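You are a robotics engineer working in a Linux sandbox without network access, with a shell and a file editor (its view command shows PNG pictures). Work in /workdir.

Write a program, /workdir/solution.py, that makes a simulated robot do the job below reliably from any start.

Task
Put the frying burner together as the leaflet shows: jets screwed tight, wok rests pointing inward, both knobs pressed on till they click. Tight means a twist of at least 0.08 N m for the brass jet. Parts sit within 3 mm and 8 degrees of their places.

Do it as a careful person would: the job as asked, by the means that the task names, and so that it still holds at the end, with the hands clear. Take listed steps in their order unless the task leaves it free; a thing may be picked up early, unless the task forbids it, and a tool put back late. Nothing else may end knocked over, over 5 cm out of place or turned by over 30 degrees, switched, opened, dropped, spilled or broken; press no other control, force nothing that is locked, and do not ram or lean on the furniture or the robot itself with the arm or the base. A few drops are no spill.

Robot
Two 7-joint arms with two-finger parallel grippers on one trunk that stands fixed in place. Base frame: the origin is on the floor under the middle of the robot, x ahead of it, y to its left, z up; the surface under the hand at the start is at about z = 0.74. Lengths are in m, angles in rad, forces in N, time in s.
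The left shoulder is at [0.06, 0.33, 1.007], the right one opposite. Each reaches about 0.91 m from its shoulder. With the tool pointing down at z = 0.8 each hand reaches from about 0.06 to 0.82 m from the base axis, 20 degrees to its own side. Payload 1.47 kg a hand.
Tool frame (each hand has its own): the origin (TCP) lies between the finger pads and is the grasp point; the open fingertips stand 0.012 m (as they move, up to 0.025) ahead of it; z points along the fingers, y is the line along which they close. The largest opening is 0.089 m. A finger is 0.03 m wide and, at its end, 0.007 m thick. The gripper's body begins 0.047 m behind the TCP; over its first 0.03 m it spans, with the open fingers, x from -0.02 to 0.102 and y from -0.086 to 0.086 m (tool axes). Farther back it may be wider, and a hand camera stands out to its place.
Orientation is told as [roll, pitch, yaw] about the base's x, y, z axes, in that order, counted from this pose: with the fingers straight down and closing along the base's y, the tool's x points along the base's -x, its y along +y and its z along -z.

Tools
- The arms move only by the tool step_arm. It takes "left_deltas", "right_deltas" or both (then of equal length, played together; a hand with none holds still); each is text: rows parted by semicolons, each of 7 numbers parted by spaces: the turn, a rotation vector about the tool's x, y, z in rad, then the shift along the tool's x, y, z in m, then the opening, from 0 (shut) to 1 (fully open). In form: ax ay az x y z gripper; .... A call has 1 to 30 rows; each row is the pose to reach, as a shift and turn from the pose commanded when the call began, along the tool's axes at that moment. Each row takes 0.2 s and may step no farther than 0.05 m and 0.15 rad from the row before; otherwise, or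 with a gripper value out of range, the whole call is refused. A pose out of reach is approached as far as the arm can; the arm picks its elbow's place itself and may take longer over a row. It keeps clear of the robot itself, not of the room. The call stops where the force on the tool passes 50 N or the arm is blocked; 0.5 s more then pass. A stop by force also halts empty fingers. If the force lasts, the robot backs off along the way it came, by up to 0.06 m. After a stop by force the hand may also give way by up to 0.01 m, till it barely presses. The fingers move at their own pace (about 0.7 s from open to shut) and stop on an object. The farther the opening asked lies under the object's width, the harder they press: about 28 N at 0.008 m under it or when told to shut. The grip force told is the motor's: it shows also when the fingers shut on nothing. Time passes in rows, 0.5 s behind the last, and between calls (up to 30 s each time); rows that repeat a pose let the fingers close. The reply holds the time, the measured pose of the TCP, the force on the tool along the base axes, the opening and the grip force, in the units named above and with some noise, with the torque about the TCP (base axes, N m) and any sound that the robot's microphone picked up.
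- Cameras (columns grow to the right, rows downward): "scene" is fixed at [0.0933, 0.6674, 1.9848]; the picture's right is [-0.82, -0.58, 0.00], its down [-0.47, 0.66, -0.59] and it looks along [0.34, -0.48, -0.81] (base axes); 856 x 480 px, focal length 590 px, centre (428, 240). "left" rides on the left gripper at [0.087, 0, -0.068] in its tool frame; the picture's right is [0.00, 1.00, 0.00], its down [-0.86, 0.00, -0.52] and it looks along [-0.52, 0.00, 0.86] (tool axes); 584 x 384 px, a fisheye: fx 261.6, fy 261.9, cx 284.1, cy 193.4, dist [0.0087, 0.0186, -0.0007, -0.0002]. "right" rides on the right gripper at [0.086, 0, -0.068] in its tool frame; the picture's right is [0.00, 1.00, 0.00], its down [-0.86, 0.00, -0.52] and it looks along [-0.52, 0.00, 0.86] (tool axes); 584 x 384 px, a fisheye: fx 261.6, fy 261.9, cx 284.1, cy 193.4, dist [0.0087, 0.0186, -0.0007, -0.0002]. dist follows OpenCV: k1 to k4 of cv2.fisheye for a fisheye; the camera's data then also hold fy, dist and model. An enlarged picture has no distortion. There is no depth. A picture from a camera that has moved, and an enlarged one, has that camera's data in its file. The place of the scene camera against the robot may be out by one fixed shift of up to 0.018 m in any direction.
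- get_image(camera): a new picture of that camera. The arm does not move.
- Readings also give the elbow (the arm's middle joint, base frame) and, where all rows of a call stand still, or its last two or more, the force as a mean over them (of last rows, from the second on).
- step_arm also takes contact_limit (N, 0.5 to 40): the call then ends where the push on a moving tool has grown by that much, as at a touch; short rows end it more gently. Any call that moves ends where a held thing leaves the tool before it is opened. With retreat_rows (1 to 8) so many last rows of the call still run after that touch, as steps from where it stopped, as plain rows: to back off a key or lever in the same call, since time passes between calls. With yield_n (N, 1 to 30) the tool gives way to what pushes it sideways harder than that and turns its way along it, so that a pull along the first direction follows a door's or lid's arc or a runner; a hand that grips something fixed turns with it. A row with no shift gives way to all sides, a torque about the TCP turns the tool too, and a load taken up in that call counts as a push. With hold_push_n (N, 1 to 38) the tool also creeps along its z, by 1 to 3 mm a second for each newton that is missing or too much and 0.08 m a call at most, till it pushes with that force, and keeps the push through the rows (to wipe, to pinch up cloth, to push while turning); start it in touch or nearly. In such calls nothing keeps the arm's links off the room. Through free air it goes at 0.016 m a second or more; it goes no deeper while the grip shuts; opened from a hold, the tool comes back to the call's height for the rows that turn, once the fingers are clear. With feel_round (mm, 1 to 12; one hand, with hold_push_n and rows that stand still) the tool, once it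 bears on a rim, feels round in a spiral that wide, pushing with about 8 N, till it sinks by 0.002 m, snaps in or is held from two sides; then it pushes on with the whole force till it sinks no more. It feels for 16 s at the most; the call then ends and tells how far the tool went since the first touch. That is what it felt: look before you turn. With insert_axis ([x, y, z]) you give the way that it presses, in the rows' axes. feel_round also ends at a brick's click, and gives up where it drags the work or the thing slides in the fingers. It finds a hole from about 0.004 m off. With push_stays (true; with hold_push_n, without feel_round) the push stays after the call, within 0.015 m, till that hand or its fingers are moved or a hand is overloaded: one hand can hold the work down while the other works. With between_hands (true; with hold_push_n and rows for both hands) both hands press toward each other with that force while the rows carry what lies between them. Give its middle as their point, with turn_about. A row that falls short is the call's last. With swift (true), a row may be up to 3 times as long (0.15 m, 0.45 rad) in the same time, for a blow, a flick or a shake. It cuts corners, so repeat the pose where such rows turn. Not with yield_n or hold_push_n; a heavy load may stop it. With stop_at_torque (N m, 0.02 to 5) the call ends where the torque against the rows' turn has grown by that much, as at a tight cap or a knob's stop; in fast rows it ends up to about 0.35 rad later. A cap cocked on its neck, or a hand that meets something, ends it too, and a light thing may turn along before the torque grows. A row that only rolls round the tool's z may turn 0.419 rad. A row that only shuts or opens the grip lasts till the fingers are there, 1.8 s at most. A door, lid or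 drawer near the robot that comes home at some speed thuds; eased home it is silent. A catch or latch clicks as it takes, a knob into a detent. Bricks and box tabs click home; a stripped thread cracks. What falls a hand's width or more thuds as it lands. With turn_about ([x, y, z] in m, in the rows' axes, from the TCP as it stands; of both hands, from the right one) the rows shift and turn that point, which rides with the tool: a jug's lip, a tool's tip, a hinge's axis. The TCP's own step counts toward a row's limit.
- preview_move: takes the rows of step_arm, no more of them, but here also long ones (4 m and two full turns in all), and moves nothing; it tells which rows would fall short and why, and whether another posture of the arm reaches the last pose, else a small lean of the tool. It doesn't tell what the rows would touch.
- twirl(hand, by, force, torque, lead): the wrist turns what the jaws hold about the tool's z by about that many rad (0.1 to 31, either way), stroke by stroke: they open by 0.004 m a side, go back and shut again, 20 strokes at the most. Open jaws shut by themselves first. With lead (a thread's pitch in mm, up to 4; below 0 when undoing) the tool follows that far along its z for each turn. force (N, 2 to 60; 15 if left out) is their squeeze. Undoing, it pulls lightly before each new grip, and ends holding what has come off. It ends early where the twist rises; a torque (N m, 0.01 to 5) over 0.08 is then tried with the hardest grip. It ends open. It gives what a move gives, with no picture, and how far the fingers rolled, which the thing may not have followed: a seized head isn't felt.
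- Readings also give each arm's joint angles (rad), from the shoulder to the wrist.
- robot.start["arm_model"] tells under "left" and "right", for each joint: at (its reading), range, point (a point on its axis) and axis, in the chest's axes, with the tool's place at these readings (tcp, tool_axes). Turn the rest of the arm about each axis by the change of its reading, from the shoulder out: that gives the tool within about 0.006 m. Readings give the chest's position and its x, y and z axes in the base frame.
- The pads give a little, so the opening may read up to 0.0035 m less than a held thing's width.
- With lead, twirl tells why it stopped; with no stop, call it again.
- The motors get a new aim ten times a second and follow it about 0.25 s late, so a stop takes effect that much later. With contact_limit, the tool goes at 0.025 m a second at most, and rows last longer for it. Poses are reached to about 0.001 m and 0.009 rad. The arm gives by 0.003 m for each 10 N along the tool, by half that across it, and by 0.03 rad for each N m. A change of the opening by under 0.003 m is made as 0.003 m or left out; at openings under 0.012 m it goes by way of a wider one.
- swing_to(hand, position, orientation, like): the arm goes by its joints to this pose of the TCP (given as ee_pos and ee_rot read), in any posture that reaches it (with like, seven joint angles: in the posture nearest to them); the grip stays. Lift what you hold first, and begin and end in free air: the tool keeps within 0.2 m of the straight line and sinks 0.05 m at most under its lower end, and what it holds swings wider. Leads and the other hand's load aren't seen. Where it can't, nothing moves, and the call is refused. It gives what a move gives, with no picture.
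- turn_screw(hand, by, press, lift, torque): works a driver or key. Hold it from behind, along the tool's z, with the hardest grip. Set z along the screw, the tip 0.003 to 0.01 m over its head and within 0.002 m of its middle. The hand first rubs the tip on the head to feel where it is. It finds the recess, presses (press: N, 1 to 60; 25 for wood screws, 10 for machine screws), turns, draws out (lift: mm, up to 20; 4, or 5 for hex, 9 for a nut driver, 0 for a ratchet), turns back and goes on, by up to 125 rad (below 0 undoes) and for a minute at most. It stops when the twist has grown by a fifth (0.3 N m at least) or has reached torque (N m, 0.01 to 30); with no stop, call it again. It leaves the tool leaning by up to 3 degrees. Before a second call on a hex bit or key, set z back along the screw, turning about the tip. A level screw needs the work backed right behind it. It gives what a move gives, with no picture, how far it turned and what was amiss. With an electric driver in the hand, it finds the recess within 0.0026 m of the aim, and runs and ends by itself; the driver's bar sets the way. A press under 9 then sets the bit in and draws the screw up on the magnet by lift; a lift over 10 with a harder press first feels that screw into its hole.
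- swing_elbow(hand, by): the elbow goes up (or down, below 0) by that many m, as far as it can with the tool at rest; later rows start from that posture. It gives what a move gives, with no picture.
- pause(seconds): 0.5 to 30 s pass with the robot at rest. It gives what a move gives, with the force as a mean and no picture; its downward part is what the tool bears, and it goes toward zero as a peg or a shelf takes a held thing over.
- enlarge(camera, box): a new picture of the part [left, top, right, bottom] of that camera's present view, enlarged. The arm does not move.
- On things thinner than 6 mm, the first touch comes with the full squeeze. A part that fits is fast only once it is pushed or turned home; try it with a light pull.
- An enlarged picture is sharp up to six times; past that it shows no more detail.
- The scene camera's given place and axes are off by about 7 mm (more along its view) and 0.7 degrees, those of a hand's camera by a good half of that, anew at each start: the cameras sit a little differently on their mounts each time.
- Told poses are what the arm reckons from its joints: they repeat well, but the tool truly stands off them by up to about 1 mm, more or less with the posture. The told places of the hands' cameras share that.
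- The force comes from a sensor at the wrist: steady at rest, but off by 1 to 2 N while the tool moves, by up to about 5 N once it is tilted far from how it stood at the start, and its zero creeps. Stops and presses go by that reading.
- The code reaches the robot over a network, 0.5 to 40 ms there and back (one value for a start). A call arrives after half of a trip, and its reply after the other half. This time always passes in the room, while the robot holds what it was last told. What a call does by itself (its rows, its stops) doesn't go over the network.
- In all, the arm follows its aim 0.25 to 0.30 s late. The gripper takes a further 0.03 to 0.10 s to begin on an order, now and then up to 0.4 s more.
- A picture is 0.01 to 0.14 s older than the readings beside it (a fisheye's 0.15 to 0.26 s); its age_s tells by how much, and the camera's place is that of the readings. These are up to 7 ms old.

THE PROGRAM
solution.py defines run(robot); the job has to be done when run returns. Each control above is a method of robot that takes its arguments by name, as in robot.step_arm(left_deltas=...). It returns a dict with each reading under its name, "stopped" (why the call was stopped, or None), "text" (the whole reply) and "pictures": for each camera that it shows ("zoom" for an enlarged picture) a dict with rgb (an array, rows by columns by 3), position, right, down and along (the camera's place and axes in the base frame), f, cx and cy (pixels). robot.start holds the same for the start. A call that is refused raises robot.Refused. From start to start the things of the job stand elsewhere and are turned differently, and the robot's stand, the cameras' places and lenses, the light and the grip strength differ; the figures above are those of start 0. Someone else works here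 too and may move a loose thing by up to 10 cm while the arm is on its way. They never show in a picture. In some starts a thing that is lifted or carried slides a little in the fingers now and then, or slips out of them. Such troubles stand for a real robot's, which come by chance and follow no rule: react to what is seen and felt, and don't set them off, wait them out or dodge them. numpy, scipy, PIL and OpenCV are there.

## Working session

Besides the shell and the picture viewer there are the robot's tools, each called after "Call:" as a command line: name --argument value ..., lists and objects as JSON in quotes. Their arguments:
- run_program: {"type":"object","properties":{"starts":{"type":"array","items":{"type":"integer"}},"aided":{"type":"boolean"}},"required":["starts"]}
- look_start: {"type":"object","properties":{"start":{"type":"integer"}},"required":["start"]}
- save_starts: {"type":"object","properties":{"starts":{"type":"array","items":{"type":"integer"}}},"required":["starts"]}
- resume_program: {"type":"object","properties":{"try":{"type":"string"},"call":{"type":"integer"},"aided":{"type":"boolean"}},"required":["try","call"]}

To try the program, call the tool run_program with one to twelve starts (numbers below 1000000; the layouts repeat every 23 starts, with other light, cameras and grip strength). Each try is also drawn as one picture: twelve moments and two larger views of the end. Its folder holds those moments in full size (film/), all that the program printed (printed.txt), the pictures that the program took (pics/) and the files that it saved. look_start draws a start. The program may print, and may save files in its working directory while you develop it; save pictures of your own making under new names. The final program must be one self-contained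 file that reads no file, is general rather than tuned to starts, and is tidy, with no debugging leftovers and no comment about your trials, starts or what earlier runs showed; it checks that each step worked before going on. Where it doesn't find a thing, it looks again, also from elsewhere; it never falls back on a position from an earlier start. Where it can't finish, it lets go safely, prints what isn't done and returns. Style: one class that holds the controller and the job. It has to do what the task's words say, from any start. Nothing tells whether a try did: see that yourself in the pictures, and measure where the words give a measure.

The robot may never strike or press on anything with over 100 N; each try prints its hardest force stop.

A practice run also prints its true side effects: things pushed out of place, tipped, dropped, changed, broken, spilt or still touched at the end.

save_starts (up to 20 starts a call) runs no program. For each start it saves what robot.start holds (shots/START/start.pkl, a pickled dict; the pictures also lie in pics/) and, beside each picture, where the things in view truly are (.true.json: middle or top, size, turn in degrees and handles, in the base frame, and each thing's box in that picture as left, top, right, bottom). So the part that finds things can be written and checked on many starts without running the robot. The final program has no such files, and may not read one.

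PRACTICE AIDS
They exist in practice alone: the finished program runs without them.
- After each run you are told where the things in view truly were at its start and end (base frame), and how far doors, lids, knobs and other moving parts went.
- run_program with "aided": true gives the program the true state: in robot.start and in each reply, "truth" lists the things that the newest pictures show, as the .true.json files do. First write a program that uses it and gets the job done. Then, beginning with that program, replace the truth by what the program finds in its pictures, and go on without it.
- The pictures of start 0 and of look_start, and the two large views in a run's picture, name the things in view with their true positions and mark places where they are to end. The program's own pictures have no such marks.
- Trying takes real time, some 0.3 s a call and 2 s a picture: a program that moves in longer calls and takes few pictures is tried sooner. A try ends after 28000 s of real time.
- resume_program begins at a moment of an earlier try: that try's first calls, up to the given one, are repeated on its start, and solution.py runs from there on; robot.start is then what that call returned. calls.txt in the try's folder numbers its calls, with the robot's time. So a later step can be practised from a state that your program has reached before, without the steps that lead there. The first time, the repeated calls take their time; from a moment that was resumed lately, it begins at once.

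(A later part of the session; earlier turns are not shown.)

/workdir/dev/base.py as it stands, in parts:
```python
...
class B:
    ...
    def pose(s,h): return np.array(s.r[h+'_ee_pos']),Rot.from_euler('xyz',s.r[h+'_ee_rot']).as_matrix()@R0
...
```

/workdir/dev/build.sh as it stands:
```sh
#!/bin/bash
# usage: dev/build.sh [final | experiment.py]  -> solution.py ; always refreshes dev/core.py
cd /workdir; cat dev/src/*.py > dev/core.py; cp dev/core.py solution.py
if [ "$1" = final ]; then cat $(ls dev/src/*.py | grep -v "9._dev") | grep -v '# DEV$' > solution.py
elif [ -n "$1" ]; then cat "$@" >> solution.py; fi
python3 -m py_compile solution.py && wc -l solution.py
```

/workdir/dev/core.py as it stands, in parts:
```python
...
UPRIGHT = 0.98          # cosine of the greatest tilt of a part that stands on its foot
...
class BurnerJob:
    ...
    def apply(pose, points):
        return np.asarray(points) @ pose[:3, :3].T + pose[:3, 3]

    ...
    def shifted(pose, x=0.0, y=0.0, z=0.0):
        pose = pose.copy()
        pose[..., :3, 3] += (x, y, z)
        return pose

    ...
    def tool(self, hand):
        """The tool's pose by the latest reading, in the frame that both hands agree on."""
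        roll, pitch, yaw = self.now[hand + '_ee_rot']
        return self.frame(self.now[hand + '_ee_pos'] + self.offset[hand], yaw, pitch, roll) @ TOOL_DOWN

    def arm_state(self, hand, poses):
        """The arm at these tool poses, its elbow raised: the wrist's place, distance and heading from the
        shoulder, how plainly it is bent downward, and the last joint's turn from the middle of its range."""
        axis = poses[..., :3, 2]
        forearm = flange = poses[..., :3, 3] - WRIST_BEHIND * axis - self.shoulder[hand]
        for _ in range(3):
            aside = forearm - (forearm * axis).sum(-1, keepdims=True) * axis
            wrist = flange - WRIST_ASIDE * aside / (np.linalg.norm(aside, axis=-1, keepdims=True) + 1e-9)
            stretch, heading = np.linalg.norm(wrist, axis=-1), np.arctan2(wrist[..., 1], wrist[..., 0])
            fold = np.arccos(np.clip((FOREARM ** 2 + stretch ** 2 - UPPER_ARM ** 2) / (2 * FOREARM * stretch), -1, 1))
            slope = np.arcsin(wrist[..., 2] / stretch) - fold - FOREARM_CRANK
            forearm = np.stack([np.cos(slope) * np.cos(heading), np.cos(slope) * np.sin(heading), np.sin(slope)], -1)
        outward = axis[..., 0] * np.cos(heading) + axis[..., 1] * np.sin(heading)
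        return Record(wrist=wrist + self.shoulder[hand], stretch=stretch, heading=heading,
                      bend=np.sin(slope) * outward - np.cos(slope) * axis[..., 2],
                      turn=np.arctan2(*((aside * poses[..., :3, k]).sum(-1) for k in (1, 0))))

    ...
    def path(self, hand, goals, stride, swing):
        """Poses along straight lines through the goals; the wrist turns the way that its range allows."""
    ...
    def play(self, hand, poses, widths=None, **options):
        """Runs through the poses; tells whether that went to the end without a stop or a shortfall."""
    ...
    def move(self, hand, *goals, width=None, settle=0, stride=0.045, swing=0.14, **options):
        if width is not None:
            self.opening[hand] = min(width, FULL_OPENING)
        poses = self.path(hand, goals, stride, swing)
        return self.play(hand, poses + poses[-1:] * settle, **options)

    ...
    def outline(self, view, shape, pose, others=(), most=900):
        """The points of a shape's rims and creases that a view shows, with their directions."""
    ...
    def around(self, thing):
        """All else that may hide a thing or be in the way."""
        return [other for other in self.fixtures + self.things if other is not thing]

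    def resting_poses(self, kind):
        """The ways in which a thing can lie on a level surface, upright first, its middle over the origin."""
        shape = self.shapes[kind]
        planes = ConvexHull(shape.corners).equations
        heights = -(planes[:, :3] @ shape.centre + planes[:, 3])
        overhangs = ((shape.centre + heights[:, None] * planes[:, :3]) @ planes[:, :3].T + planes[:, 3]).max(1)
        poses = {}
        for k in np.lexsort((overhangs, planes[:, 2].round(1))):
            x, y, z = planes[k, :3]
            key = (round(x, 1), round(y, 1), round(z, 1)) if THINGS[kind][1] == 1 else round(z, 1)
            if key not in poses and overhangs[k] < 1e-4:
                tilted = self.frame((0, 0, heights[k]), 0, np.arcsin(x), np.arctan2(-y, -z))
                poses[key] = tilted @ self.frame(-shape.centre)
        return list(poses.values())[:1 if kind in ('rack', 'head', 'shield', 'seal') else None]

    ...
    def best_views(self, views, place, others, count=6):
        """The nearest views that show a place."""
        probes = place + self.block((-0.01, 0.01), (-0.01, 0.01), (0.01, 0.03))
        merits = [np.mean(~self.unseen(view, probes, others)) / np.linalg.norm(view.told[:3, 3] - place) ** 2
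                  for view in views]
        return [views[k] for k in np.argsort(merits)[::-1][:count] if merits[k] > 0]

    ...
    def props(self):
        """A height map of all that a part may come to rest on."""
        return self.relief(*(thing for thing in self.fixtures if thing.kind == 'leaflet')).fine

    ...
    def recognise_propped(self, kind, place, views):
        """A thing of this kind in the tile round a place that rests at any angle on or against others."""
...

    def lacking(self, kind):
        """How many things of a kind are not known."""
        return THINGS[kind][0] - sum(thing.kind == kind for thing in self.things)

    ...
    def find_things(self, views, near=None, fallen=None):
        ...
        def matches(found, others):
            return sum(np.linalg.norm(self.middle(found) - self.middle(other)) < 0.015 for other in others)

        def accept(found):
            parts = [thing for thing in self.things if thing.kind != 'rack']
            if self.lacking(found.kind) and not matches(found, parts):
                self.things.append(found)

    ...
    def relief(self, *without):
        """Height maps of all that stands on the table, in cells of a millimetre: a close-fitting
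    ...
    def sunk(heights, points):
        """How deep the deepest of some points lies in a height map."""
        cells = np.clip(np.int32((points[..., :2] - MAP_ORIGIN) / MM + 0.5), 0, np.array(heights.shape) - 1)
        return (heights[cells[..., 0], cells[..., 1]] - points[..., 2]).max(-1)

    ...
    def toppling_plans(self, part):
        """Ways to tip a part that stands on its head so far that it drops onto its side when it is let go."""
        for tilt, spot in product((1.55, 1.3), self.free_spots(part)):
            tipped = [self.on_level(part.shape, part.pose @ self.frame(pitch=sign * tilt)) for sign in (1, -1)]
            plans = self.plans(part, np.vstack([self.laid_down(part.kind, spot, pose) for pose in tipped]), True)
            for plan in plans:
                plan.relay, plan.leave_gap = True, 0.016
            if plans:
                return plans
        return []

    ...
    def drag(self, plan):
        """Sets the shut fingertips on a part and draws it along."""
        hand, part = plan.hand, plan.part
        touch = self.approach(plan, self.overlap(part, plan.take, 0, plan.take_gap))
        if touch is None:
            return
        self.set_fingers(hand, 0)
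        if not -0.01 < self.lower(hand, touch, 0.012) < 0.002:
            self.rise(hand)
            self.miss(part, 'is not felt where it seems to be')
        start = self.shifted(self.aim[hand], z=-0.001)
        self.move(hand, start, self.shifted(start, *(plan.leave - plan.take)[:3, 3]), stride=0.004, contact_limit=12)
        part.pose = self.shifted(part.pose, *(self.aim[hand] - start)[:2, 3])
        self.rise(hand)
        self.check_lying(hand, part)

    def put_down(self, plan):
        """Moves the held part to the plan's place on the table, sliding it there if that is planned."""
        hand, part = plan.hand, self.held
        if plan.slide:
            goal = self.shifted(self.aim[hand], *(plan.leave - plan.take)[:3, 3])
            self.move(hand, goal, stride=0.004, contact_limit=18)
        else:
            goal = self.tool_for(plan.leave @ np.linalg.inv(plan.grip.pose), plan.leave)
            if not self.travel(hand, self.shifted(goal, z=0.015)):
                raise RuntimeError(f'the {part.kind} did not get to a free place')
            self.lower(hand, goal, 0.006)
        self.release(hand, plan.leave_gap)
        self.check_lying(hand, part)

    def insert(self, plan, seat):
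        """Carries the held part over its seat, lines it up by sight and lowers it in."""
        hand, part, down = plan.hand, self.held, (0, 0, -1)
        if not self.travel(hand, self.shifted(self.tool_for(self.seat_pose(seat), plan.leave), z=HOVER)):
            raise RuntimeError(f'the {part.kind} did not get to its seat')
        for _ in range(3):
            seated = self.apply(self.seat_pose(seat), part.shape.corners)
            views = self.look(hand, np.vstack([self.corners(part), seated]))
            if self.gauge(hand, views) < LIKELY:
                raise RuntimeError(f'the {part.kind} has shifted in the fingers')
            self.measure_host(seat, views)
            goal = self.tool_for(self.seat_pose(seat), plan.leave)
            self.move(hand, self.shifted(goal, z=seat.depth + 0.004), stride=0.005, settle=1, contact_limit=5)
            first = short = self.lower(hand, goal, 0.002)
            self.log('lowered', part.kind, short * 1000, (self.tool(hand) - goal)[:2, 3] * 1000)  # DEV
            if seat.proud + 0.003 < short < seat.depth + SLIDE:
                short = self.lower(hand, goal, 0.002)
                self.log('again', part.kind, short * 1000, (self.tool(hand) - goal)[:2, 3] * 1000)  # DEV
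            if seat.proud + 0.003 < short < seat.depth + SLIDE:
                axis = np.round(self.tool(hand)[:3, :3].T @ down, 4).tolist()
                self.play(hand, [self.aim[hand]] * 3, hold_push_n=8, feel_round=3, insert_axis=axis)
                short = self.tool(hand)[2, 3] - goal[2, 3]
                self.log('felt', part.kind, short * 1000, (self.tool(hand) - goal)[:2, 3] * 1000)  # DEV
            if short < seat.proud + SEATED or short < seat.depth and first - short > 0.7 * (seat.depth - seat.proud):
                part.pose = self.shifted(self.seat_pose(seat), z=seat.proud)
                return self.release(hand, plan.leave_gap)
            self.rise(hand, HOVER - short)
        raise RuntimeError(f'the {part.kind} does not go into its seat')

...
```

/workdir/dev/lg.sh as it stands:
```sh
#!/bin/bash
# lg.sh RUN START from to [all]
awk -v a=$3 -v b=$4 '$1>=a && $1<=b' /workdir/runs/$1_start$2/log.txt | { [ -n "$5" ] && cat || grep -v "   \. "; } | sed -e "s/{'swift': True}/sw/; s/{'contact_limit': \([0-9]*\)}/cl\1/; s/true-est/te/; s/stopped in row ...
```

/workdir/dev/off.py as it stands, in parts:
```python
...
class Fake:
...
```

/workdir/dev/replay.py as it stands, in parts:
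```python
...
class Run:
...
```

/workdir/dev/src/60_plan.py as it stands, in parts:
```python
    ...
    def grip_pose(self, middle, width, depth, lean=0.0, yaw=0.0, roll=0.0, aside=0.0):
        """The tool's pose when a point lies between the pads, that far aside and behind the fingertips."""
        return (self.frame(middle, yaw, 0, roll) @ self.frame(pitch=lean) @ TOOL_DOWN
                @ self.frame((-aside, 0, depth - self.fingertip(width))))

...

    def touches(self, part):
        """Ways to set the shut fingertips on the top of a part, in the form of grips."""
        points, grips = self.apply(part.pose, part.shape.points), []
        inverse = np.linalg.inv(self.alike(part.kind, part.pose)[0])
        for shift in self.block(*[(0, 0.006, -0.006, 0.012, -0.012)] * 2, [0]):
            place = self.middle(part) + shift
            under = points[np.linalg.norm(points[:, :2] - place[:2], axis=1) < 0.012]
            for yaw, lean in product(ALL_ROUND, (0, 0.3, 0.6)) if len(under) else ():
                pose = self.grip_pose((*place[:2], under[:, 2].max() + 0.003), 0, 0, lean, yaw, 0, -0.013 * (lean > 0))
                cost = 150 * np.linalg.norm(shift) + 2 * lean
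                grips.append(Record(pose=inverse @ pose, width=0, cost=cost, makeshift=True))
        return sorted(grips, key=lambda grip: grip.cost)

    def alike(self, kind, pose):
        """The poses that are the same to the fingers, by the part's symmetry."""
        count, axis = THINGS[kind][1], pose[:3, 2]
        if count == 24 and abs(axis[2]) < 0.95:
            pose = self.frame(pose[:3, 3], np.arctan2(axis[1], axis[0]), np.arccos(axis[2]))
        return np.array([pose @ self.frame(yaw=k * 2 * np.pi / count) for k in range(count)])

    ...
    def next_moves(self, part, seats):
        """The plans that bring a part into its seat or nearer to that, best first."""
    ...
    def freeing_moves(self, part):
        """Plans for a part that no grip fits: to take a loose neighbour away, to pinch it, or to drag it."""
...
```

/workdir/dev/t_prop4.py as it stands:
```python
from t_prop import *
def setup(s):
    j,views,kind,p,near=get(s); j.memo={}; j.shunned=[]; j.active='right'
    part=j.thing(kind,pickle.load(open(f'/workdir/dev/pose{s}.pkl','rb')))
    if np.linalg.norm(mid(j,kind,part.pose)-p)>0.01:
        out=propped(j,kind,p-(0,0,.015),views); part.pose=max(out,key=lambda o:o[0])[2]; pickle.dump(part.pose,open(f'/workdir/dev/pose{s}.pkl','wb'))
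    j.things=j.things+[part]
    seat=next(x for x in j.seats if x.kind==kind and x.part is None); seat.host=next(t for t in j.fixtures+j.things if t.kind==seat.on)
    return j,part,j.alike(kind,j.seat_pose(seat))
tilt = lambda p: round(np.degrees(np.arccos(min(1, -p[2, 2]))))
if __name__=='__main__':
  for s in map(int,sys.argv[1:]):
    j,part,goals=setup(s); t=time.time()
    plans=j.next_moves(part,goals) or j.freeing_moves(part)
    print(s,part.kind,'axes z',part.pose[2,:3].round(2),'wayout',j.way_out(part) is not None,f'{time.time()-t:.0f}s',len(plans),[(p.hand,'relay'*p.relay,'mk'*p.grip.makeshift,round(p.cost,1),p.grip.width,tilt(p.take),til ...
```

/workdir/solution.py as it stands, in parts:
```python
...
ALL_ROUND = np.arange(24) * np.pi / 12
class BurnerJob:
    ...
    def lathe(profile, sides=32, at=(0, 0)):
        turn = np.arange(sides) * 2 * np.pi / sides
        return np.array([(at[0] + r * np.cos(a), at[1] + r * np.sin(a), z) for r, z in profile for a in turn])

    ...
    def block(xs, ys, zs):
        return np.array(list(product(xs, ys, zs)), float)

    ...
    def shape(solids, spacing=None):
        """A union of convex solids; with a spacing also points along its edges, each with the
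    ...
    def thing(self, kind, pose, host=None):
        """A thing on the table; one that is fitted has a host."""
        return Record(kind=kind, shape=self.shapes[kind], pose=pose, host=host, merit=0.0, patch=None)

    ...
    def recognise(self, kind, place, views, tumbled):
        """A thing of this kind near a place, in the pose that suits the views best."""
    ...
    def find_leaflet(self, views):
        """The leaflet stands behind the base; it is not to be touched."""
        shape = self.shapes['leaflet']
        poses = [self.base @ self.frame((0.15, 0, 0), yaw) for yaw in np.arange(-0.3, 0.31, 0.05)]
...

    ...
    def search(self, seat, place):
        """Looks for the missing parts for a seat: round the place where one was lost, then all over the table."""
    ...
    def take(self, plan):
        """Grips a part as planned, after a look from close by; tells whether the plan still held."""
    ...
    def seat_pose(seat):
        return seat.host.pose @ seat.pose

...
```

View /tmp/a.png

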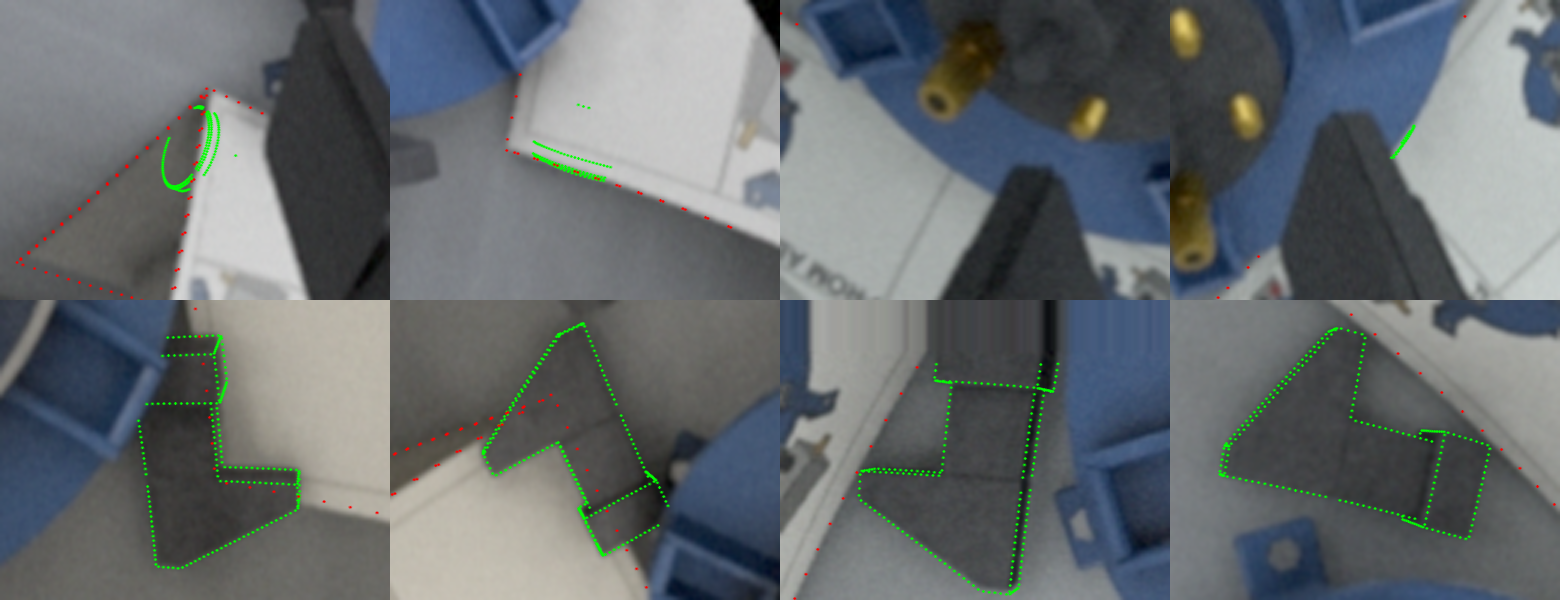

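```bash
cd /workdir && python3 - <<'E'
def sub(f,a,b):
    s=open(f).read(); assert s.count(a)==1,(f,a,s.count(a)); open(f,'w').write(s.replace(a,b))
F='dev/src/50_find.py'
sub(F,'''    def lacking(self, kind):
''','''    def believable(self, found, views):
        """Whether a find stands on its foot, or else is in front of the leaflet and shows enough of itself."""
        if found.pose[2, 2] > UPRIGHT:
            return True
        others, middle = self.around(None), self.middle(found)[None]
        views = self.best_views(views, middle[0], others, 4)
        seen, whole = (sum(len(self.outline(view, found.shape, found.pose, hiding)[0]) for view in views)
                       for hiding in (others, ()))
        covered = self.sunk(self.relief().fine, middle) - max(self.sunk(self.props(), middle), 0)
        return seen > 0.2 * whole and covered < 0.01

    def lacking(self, kind):
''')
sub(F,'''            if self.lacking(found.kind) and not matches(found, parts):
''','''            if self.lacking(found.kind) and not matches(found, parts) and self.believable(found, views):
''')
F='dev/src/70_handle.py'
sub(F,'''        start = self.shifted(self.aim[hand], z=-0.001)
        self.move(hand, start, self.shifted(start, *(plan.leave - plan.take)[:3, 3]), stride=0.004, contact_limit=12)
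''','''        start = self.aim[hand]
        self.move(hand, *[start] * 4, self.shifted(start, *(plan.leave - plan.take)[:3, 3]), stride=0.004,
                  hold_push_n=7, insert_axis=self.downward(hand), contact_limit=15)
''')
sub(F,'''        hand, part, down = plan.hand, self.held, (0, 0, -1)
''','''        hand, part = plan.hand, self.held
''')
sub(F,'''                axis = np.round(self.tool(hand)[:3, :3].T @ down, 4).tolist()
                self.play(hand, [self.aim[hand]] * 3, hold_push_n=8, feel_round=3, insert_axis=axis)
''','''                self.play(hand, [self.aim[hand]] * 3, hold_push_n=8, feel_round=3, insert_axis=self.downward(hand))
''')
F='dev/src/20_move.py'
sub(F,'''    def arm_state(self, hand, poses):
''','''    def downward(self, hand):
        """The way straight down, in the tool's axes."""
        return np.round(-self.tool(hand)[2, :3], 4).tolist()

    def arm_state(self, hand, poses):
''')
sub('dev/src/60_plan.py','product((1.55, 1.3),','product((1.75, 1.55, 1.3),')
E
grep -n "insert_axis\|T @ (0, 0, -1)\|T @ down" dev/src/*.py; cd dev; sed 's/overhangs\[k\] < 1e-4/overhangs[k] < 8e-4/' core.py > /tmp/core2.py; python3 -c "
import sys; sys.path.insert(0,'/tmp')
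from off import *
import core2
for B in (BurnerJob, core2.BurnerJob):
  j=B(Fake(0))
  for k in ('spreader','jet','red knob','rest'):
    print(k, [(round(float(np.degrees(np.arccos(p[2,2])))), round(float(j.apply(p,j.shapes[k].centre)[2]*1000),1)) for p in j.resting_poses(k)])
"
```

```text
dev/src/70_handle.py:169:                  hold_push_n=7, insert_axis=self.downward(hand), contact_limit=15)
dev/src/70_handle.py:207:                self.play(hand, [self.aim[hand]] * 3, hold_push_n=8, feel_round=3, insert_axis=self.downward(hand))
spreader [(0, 19.7), (60, 21.1), (180, 10.5)]
jet [(0, 15.3), (91, 8.2), (98, 9.3), (180, 15.8)]
red knob [(0, 19.5), (76, 16.3), (180, 12.5)]
rest [(0, 37.3), (62, 27.9), (92, 19.0), (94, 9.3), (94, 9.3), (149, 33.6)]
spreader [(0, 19.7), (60, 21.1), (90, 24.9), (180, 10.5)]
jet [(0, 15.3), (91, 8.2), (98, 9.3), (180, 15.8)]
red knob [(0, 19.5), (76, 16.3), (90, 16.9), (180, 12.5)]
rest [(0, 37.3), (62, 27.9), (92, 19.0), (94, 9.3), (94, 9.3), (95, 9.5), (95, 9.5), (149, 33.6)]
```

```bash
cd /workdir && W=175 dev/lg.sh 025 2 793.1 837 all | tail -n 8; dev/build.sh; cp dev/final_0315.py solution.py; cd dev; sed -n 1,30p t_find.py; (timeout 550 python3 t_find.py 0 1 2 3 4 5 > /tmp/a.txt 2>&1 &); timeout 550 python3 t_find.py 6 7 8 9 10 11; sleep 10; cat /tmp/a.txt
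```

```text
 826.4 . r 13 sw [826.0 -79.2 878.5] F [-0.2, -0.2, 1.4] Tz 0.01 w 0.0096 j3 0.396 
 828.8 . r 9 cl8 [825.5 -78.9 835.0] F [0.1, -0.3, 1.5] Tz 0.03 w 0.0096 j3 0.394 
 829.8 fit131 rest 0.49 moved -1.1 -0.8 0.0 -0.0 -0.0 -0.2 te 0 1 1 tilt 95
 831.8 . r 2 [825.6 -79.1 835.6] F [-0.1, -0.2, 1.5] Tz 0.01 w 0 j3 0.387 
 834.7 . r 12 cl5 [824.5 -79.5 792.0] F [-0.2, -0.4, 3.5] Tz 0.03 w 0 j3 0.387 
 836.1 . r 4 [824.5 -79.3 825.3] F [0.0, -0.5, 1.4] Tz 0.03 w 0 j3 0.387 
 836.1 SETBACK the rest is not felt where it seems to be
2029 solution.py
from off import *
import time
np.set_printoptions(linewidth=200,suppress=True)
NAMES={'brass jet':'jet','wok rest':'rest','fibre seal':'seal','burner head':'head','flame spreader':'spreader','wind shield':'shield','red valve knob':'red knob','black valve knob':'black knob'}
core.VERBOSE='-v' in sys.argv
for i in [int(a) for a in sys.argv[1:] if a!='-v']:
    j,d=caljob(i); t0=time.time()
    j.fixtures=[j.thing('base',j.base),j.thing('feet',j.base)]
    j.find_leaflet(j.views); L=j.fixtures[-1]; t1=time.time()
    j.find_things(j.views)
    T=truth(i); out=[]
    for t in j.things:
        c=j.apply(t.pose,(t.shape.corners.min(0)+t.shape.corners.max(0))/2)
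        m=[x for x in T if NAMES[x['name']]==t.kind]
        if not m: out.append(f'{t.kind}:{t.merit:.2f}'); continue
        x=min(m,key=lambda x:np.linalg.norm(c-x['centre'])); e=np.linalg.norm(c-x['centre'])*1000
        out.append(f"{t.kind[:3]}:{t.merit:.2f}/{e:.0f}"+('!!' if e>4 else '')+('L' if t.pose[2,2]<.9 else ''))
    print(i,len(j.things),'leaf',((L.pose[:2,3]-j.base[:2,3])*1000).round(),j.yaw_of(L.pose).round(2),j.agreement(L.shape,L.pose,j.views,j.fixtures[:1]).round(2),f'{t1-t0:.0f}+{time.time()-t1:.0f}s',' '.join(out))
    0 and pickle.dump([(t.kind,t.pose) for t in j.fixtures+j.things],open(f'/workdir/dev/things{i}.pkl','wb'))
6 17 leaf [158. -16.] -0.05 [0.74] 2+21s rack:0.58 hea:0.65/0 shi:0.79/1 sea:0.90/1 red:0.80/0 res:0.65/1 res:0.57/1 res:0.61/1 res:0.62/1 bla:0.78/1 jet:0.58/1 jet:0.65/1 jet:0.62/1 jet:0.69/1 jet:0.60/1 jet:0.64/1 spr:0.59/1
7 17 leaf [156. -30.] -0.05 [0.73] 2+22s rack:0.58 hea:0.55/1 shi:0.70/2 sea:0.86/1 red:0.81/1 res:0.68/1 res:0.58/0 res:0.61/1 res:0.59/0 bla:0.73/1 jet:0.64/1 jet:0.60/1 jet:0.58/1 jet:0.59/1 jet:0.53/2 jet:0.64/1 spr:0.52/2
8 17 leaf [134.  82.] -0.07 [0.73] 2+22s rack:0.63 hea:0.63/1 shi:0.71/1 sea:0.86/2 red:0.82/1 res:0.60/1 res:0.66/3 res:0.68/1 res:0.56/0 bla:0.78/1 jet:0.63/1 jet:0.59/1 jet:0.57/2 jet:0.51/2 jet:0.60/1 jet:0.49/2 spr:0.68/1
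9 17 leaf [127. 126.] 0.08 [0.67] 1+23s rack:0.52 hea:0.50/1 shi:0.68/1 sea:0.87/1 red:0.79/1 res:0.63/1 res:0.61/1 res:0.54/1 res:0.58/1 bla:0.74/1 jet:0.56/1 jet:0.59/2 jet:0.54/1 jet:0.54/1 jet:0.56/2 jet:0.55/1 spr:0.52/1
10 17 leaf [136.  -8.] 0.05 [0.7] 1+18s rack:0.60 hea:0.59/1 shi:0.77/1 sea:0.90/1 red:0.78/1 res:0.60/1 res:0.66/1 res:0.63/1 res:0.63/1 bla:0.78/1 jet:0.64/1 jet:0.54/1 jet:0.63/1 jet:0.55/1 jet:0.60/1 jet:0.63/1 spr:0.64/1
11 17 leaf [157. -13.] 0.05 [0.73] 2+14s rack:0.57 hea:0.55/1 shi:0.69/1 sea:0.87/1 red:0.80/1 res:0.70/2 res:0.66/1 res:0.65/0 res:0.57/1 bla:0.79/1 jet:0.64/1 jet:0.66/1 jet:0.58/1 jet:0.64/1 jet:0.59/1 jet:0.60/1 spr:0.59/1
```

```bash
cd /workdir && cat /tmp/a.txt | cut -c1-260; python3 - <<'E'
def sub(f,a,b):
    s=open(f).read(); assert s.count(a)==1,(f,a,s.count(a)); open(f,'w').write(s.replace(a,b))
F='dev/src/60_plan.py'
s=open(F).read(); a=s.index('    def touches(self, part):'); b=s.index('    def alike(')
s=s[:a]+'''    def touches(self, part):
        """Ways to set the shut fingertips on the top of a part, clear of its edge, in the form of grips."""
        points, heights, grips = self.apply(part.pose, part.shape.points), self.relief(*self.around(part)).fine, []
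        inverse, ring = np.linalg.inv(self.alike(part.kind, part.pose)[0]), self.lathe([(0.004, 0)], 8)
        for shift in self.block(*[np.linspace(-0.012, 0.012, 5)] * 2, [0]):
            place = self.middle(part) + shift
            place[2] = points[np.linalg.norm(points[:, :2] - place[:2], axis=1) < 0.012, 2].max(initial=0) + 0.003
            if place[2] > self.table and self.sunk(heights, (place + ring)[:, None]).min() > -0.009:
                for yaw, lean in product(ALL_ROUND, (0, 0.3, 0.6)):
                    pose = inverse @ self.grip_pose(place, 0, 0, lean, yaw, 0, -0.013 * (lean > 0))
                    grips.append(Record(pose=pose, width=0, cost=150 * np.hypot(*shift[:2]) + 2 * lean, makeshift=True))
        return sorted(grips, key=lambda grip: grip.cost)

'''+s[b:]
open(F,'w').write(s)
E
dev/build.sh; cp dev/final_0315.py solution.py; awk 'length>120 && !/# DEV/ {print FILENAME": "FNR": "length}' dev/src/[0-8]*.py; cd dev; python3 t_prop4.py 12 16 17 19 15 21 14 18 | cut -c1-200
cat > t_drag.py <<'E'
from replay import *
import time
for s,kind,t0,t1,at in ((2,'rest',770.6,793,(.837,-.08,.759)),(0,'rest',795.2,811.6,(.805,.065,.752))):
    r=Run('025',s); j=r.j; j.active='right'
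    views=[r.views(t,.0887)[1][0] for t in r.T[(r.T>t0)&(r.T<=t1+.1)]]
    j.fixtures=[j.thing('base',j.base),j.thing('feet',j.base)]; j.find_leaflet(views)
    f=max([j.recognise(kind,np.r_[at[:2],j.table],views,True), j.recognise_propped(kind,np.r_[at[:2],j.table],views)],key=lambda f:f.merit)
    print(s,f.merit,j.middle(f),j.believable(f,views)); j.things.append(f); t=time.time()
    seat=j.seats[10]; seat.host=j.fixtures[0]; goals=j.alike(kind,j.seat_pose(seat))
    for k in range(4):
        P=j.next_moves(f,goals) or j.freeing_moves(f)
        if not P: print('none'); break
        p=P[0]; print('  ',round(time.time()-t),p.hand,p.relay,p.slide,p.grip.width,round(p.cost,1),p.take[2,2].round(2),(p.take[:3,3]*1000).round(),((p.leave-p.take)[:3,3]*1000).round(),flush=True)
        if not p.slide: break
        f.pose=j.shifted(f.pose,*(p.leave-p.take)[:3,3])
E
timeout 400 python3 t_drag.py
```

```text
0 17 leaf [147.   4.] -0.07 [0.74] 2+24s rack:0.63 hea:0.59/1 shi:0.71/1 sea:0.87/1 red:0.79/1 res:0.63/1 res:0.64/1 res:0.59/1 res:0.58/1 bla:0.77/1 jet:0.62/1 jet:0.59/1 jet:0.59/1 jet:0.53/1 jet:0.56/1 jet:0.53/1L spr:0.64/1
1 17 leaf [149. -51.] 0.09 [0.69] 2+24s rack:0.53 hea:0.57/1 shi:0.63/2 sea:0.82/1 red:0.77/1 res:0.66/1 res:0.65/1 res:0.65/2 res:0.60/1 bla:0.76/0 jet:0.60/1 jet:0.63/1 jet:0.59/1 jet:0.54/1 jet:0.57/1 jet:0.47/1L spr:0.58/2
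2 17 leaf [139.  77.] -0.14 [0.65] 2+27s rack:0.52 hea:0.53/1 shi:0.77/1 sea:0.88/0 red:0.79/0 res:0.63/1 res:0.61/0 res:0.67/1 res:0.67/1 bla:0.79/1 jet:0.51/1 jet:0.64/1 jet:0.51/1 jet:0.54/1 jet:0.57/0L jet:0.58/1 spr:0.69/0
3 17 leaf [135.  37.] 0.04 [0.7] 2+19s rack:0.59 hea:0.53/1 shi:0.63/1 sea:0.87/2 red:0.79/1 res:0.65/1 res:0.58/1 res:0.64/1 res:0.62/1 bla:0.76/1 jet:0.62/1 jet:0.56/2 jet:0.57/1 jet:0.62/2 jet:0.53/2 jet:0.58/1 spr:0.56/1
4 17 leaf [145. -87.] -0.01 [0.76] 2+26s rack:0.59 hea:0.57/2 shi:0.77/1 sea:0.89/2 red:0.77/2 res:0.63/2 res:0.66/2 res:0.67/0 res:0.59/2 bla:0.79/2 jet:0.66/1 jet:0.69/2 jet:0.60/2 jet:0.50/2 jet:0.52/1 jet:0.50/1 spr:0.65/2
5 17 leaf [146. -10.] 0.0 [0.73] 2+12s rack:0.65 hea:0.60/1 shi:0.75/1 sea:0.85/1 red:0.75/1 res:0.66/1 res:0.57/1 res:0.69/1 res:0.66/2 bla:0.77/1 jet:0.62/1 jet:0.58/1 jet:0.52/1 jet:0.55/1 jet:0.55/1 jet:0.52/2L spr:0.64/0
2029 solution.py
12 jet axes z [-0.86 -0.4  -0.31] wayout False 2s 10 [('right', '', 'mk', np.float64(0.4), 0, 14, 14, np.float64(0.0), array([-4., -9., 39.]), array([30., 18.,  0.]))]
16 jet axes z [-0.9   0.38 -0.22] wayout True 0s 17 [('right', '', 'mk', np.float64(0.4), 0, 0, 0, np.float64(0.0), array([ 0., -0., 39.]), array([  0., -35.,   0.]))]
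17 jet axes z [-0.77 -0.07 -0.63] wayout False 6s 54 [('right', 'relay', 'mk', np.float64(27.6), 0.019, 6, 6, 4.0, array([ 3.,  6., 24.]), array([-196.,   58.,  -50.]))]
19 jet axes z [-0.9   0.43 -0.04] wayout True 0s 14 [('right', '', 'mk', np.float64(0.5), 0, 0, 0, np.float64(0.0), array([-0.,  0., 37.]), array([  0., -35.,   0.]))]
15 spreader axes z [-0.95  0.07  0.29] wayout False 5s 175 [('left', 'relay', '', np.float64(2.2), 0.05, 46, 27, np.float64(0.57), array([ 1., 19.,  9.]), array([-121.,  100.,  -42.]))]
21 spreader axes z [-0.77  0.01 -0.64] wayout False 6s 48 [('right', 'relay', '', np.float64(25.2), 0.05, 5, 5, 1.25, array([-1.,  3., 16.]), array([-242.,  135.,  -49.]))]
14 rest axes z [-0.41  0.65  0.64] wayout False 3s 14 [('right', 'relay', 'mk', np.float64(3.0), np.float64(0.020635123233717967), 0, 0, np.float64(2.54), array([-27.,  -5.,  49.]), array([-207.,  187
18 rest axes z [-0.48  0.5  -0.72] wayout False 4s 18 [('left', 'relay', 'mk', np.float64(1.3), np.float64(0.027850103408165572), 0, 0, np.float64(1.05), array([  4., -16.,  46.]), array([-238.,   73.
2 0.5186553376490359 [ 0.84047401 -0.0885048   0.75835636] True
   3 right False True 0 3.2 -0.83 [838. -85. 800.] [-18. -30.   0.]
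   7 right False True 0 3.0 -0.83 [ 821. -115.  800.] [-18. -30.   0.]
   11 right False True 0 2.1 -0.96 [ 810. -142.  799.] [-18. -30.   0.]
   15 right False True 0 2.0 -0.96 [ 792. -171.  799.] [  0. -35.   0.]
0 0.6000615199080291 [0.80351197 0.06804569 0.74911168] True
   4 left False True 0 2.7 -0.83 [802.  71. 786.] [ 0. 35.  0.]
   17 left True False 0.053700000000000005 7.9 -0.77 [807. 123. 769.] [-21.  -6.  25.]
```

```bash
cd /workdir && rm -rf dev/src_bak_0740 && cp -r dev/src dev/src_bak_0740 && dev/build.sh final && cp solution.py dev/final_0740.py && grep -n "DEV\|self\.log\|VERBOSE\|Watchdog\|open(" solution.py; awk 'length>120' solution.py | wc -l; python3 -m pyflakes solution.py 2>/dev/null; python3 - <<'E'
import ast,re
s=open('/workdir/solution.py').read(); t=ast.parse(s)
cls=[n for n in t.body if isinstance(n,ast.ClassDef)][0]
names=[n.name for n in cls.body if isinstance(n,ast.FunctionDef)]
print('dups',[n for n in set(names) if names.count(n)>1],'unused',[n for n in names if not re.search(r'\.'+n+r'\b',s) and n!='__init__'])
consts=[x.id for n in t.body if isinstance(n,ast.Assign) for tg in n.targets for x in ast.walk(tg) if isinstance(x,ast.Name)]
print('unused consts',[c for c in consts if len(re.findall(r'\b'+c+r'\b',s))<2])
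attrs=set(re.findall(r'self\.(\w+)',s)); assigned=set(x.attr for x in ast.walk(t) if isinstance(x,ast.Attribute) and isinstance(x.ctx,ast.Store))
print('undefined',attrs-set(names)-assigned)
E
```

```text
1917 solution.py
0
dups [] unused []
unused consts []
undefined set()
```

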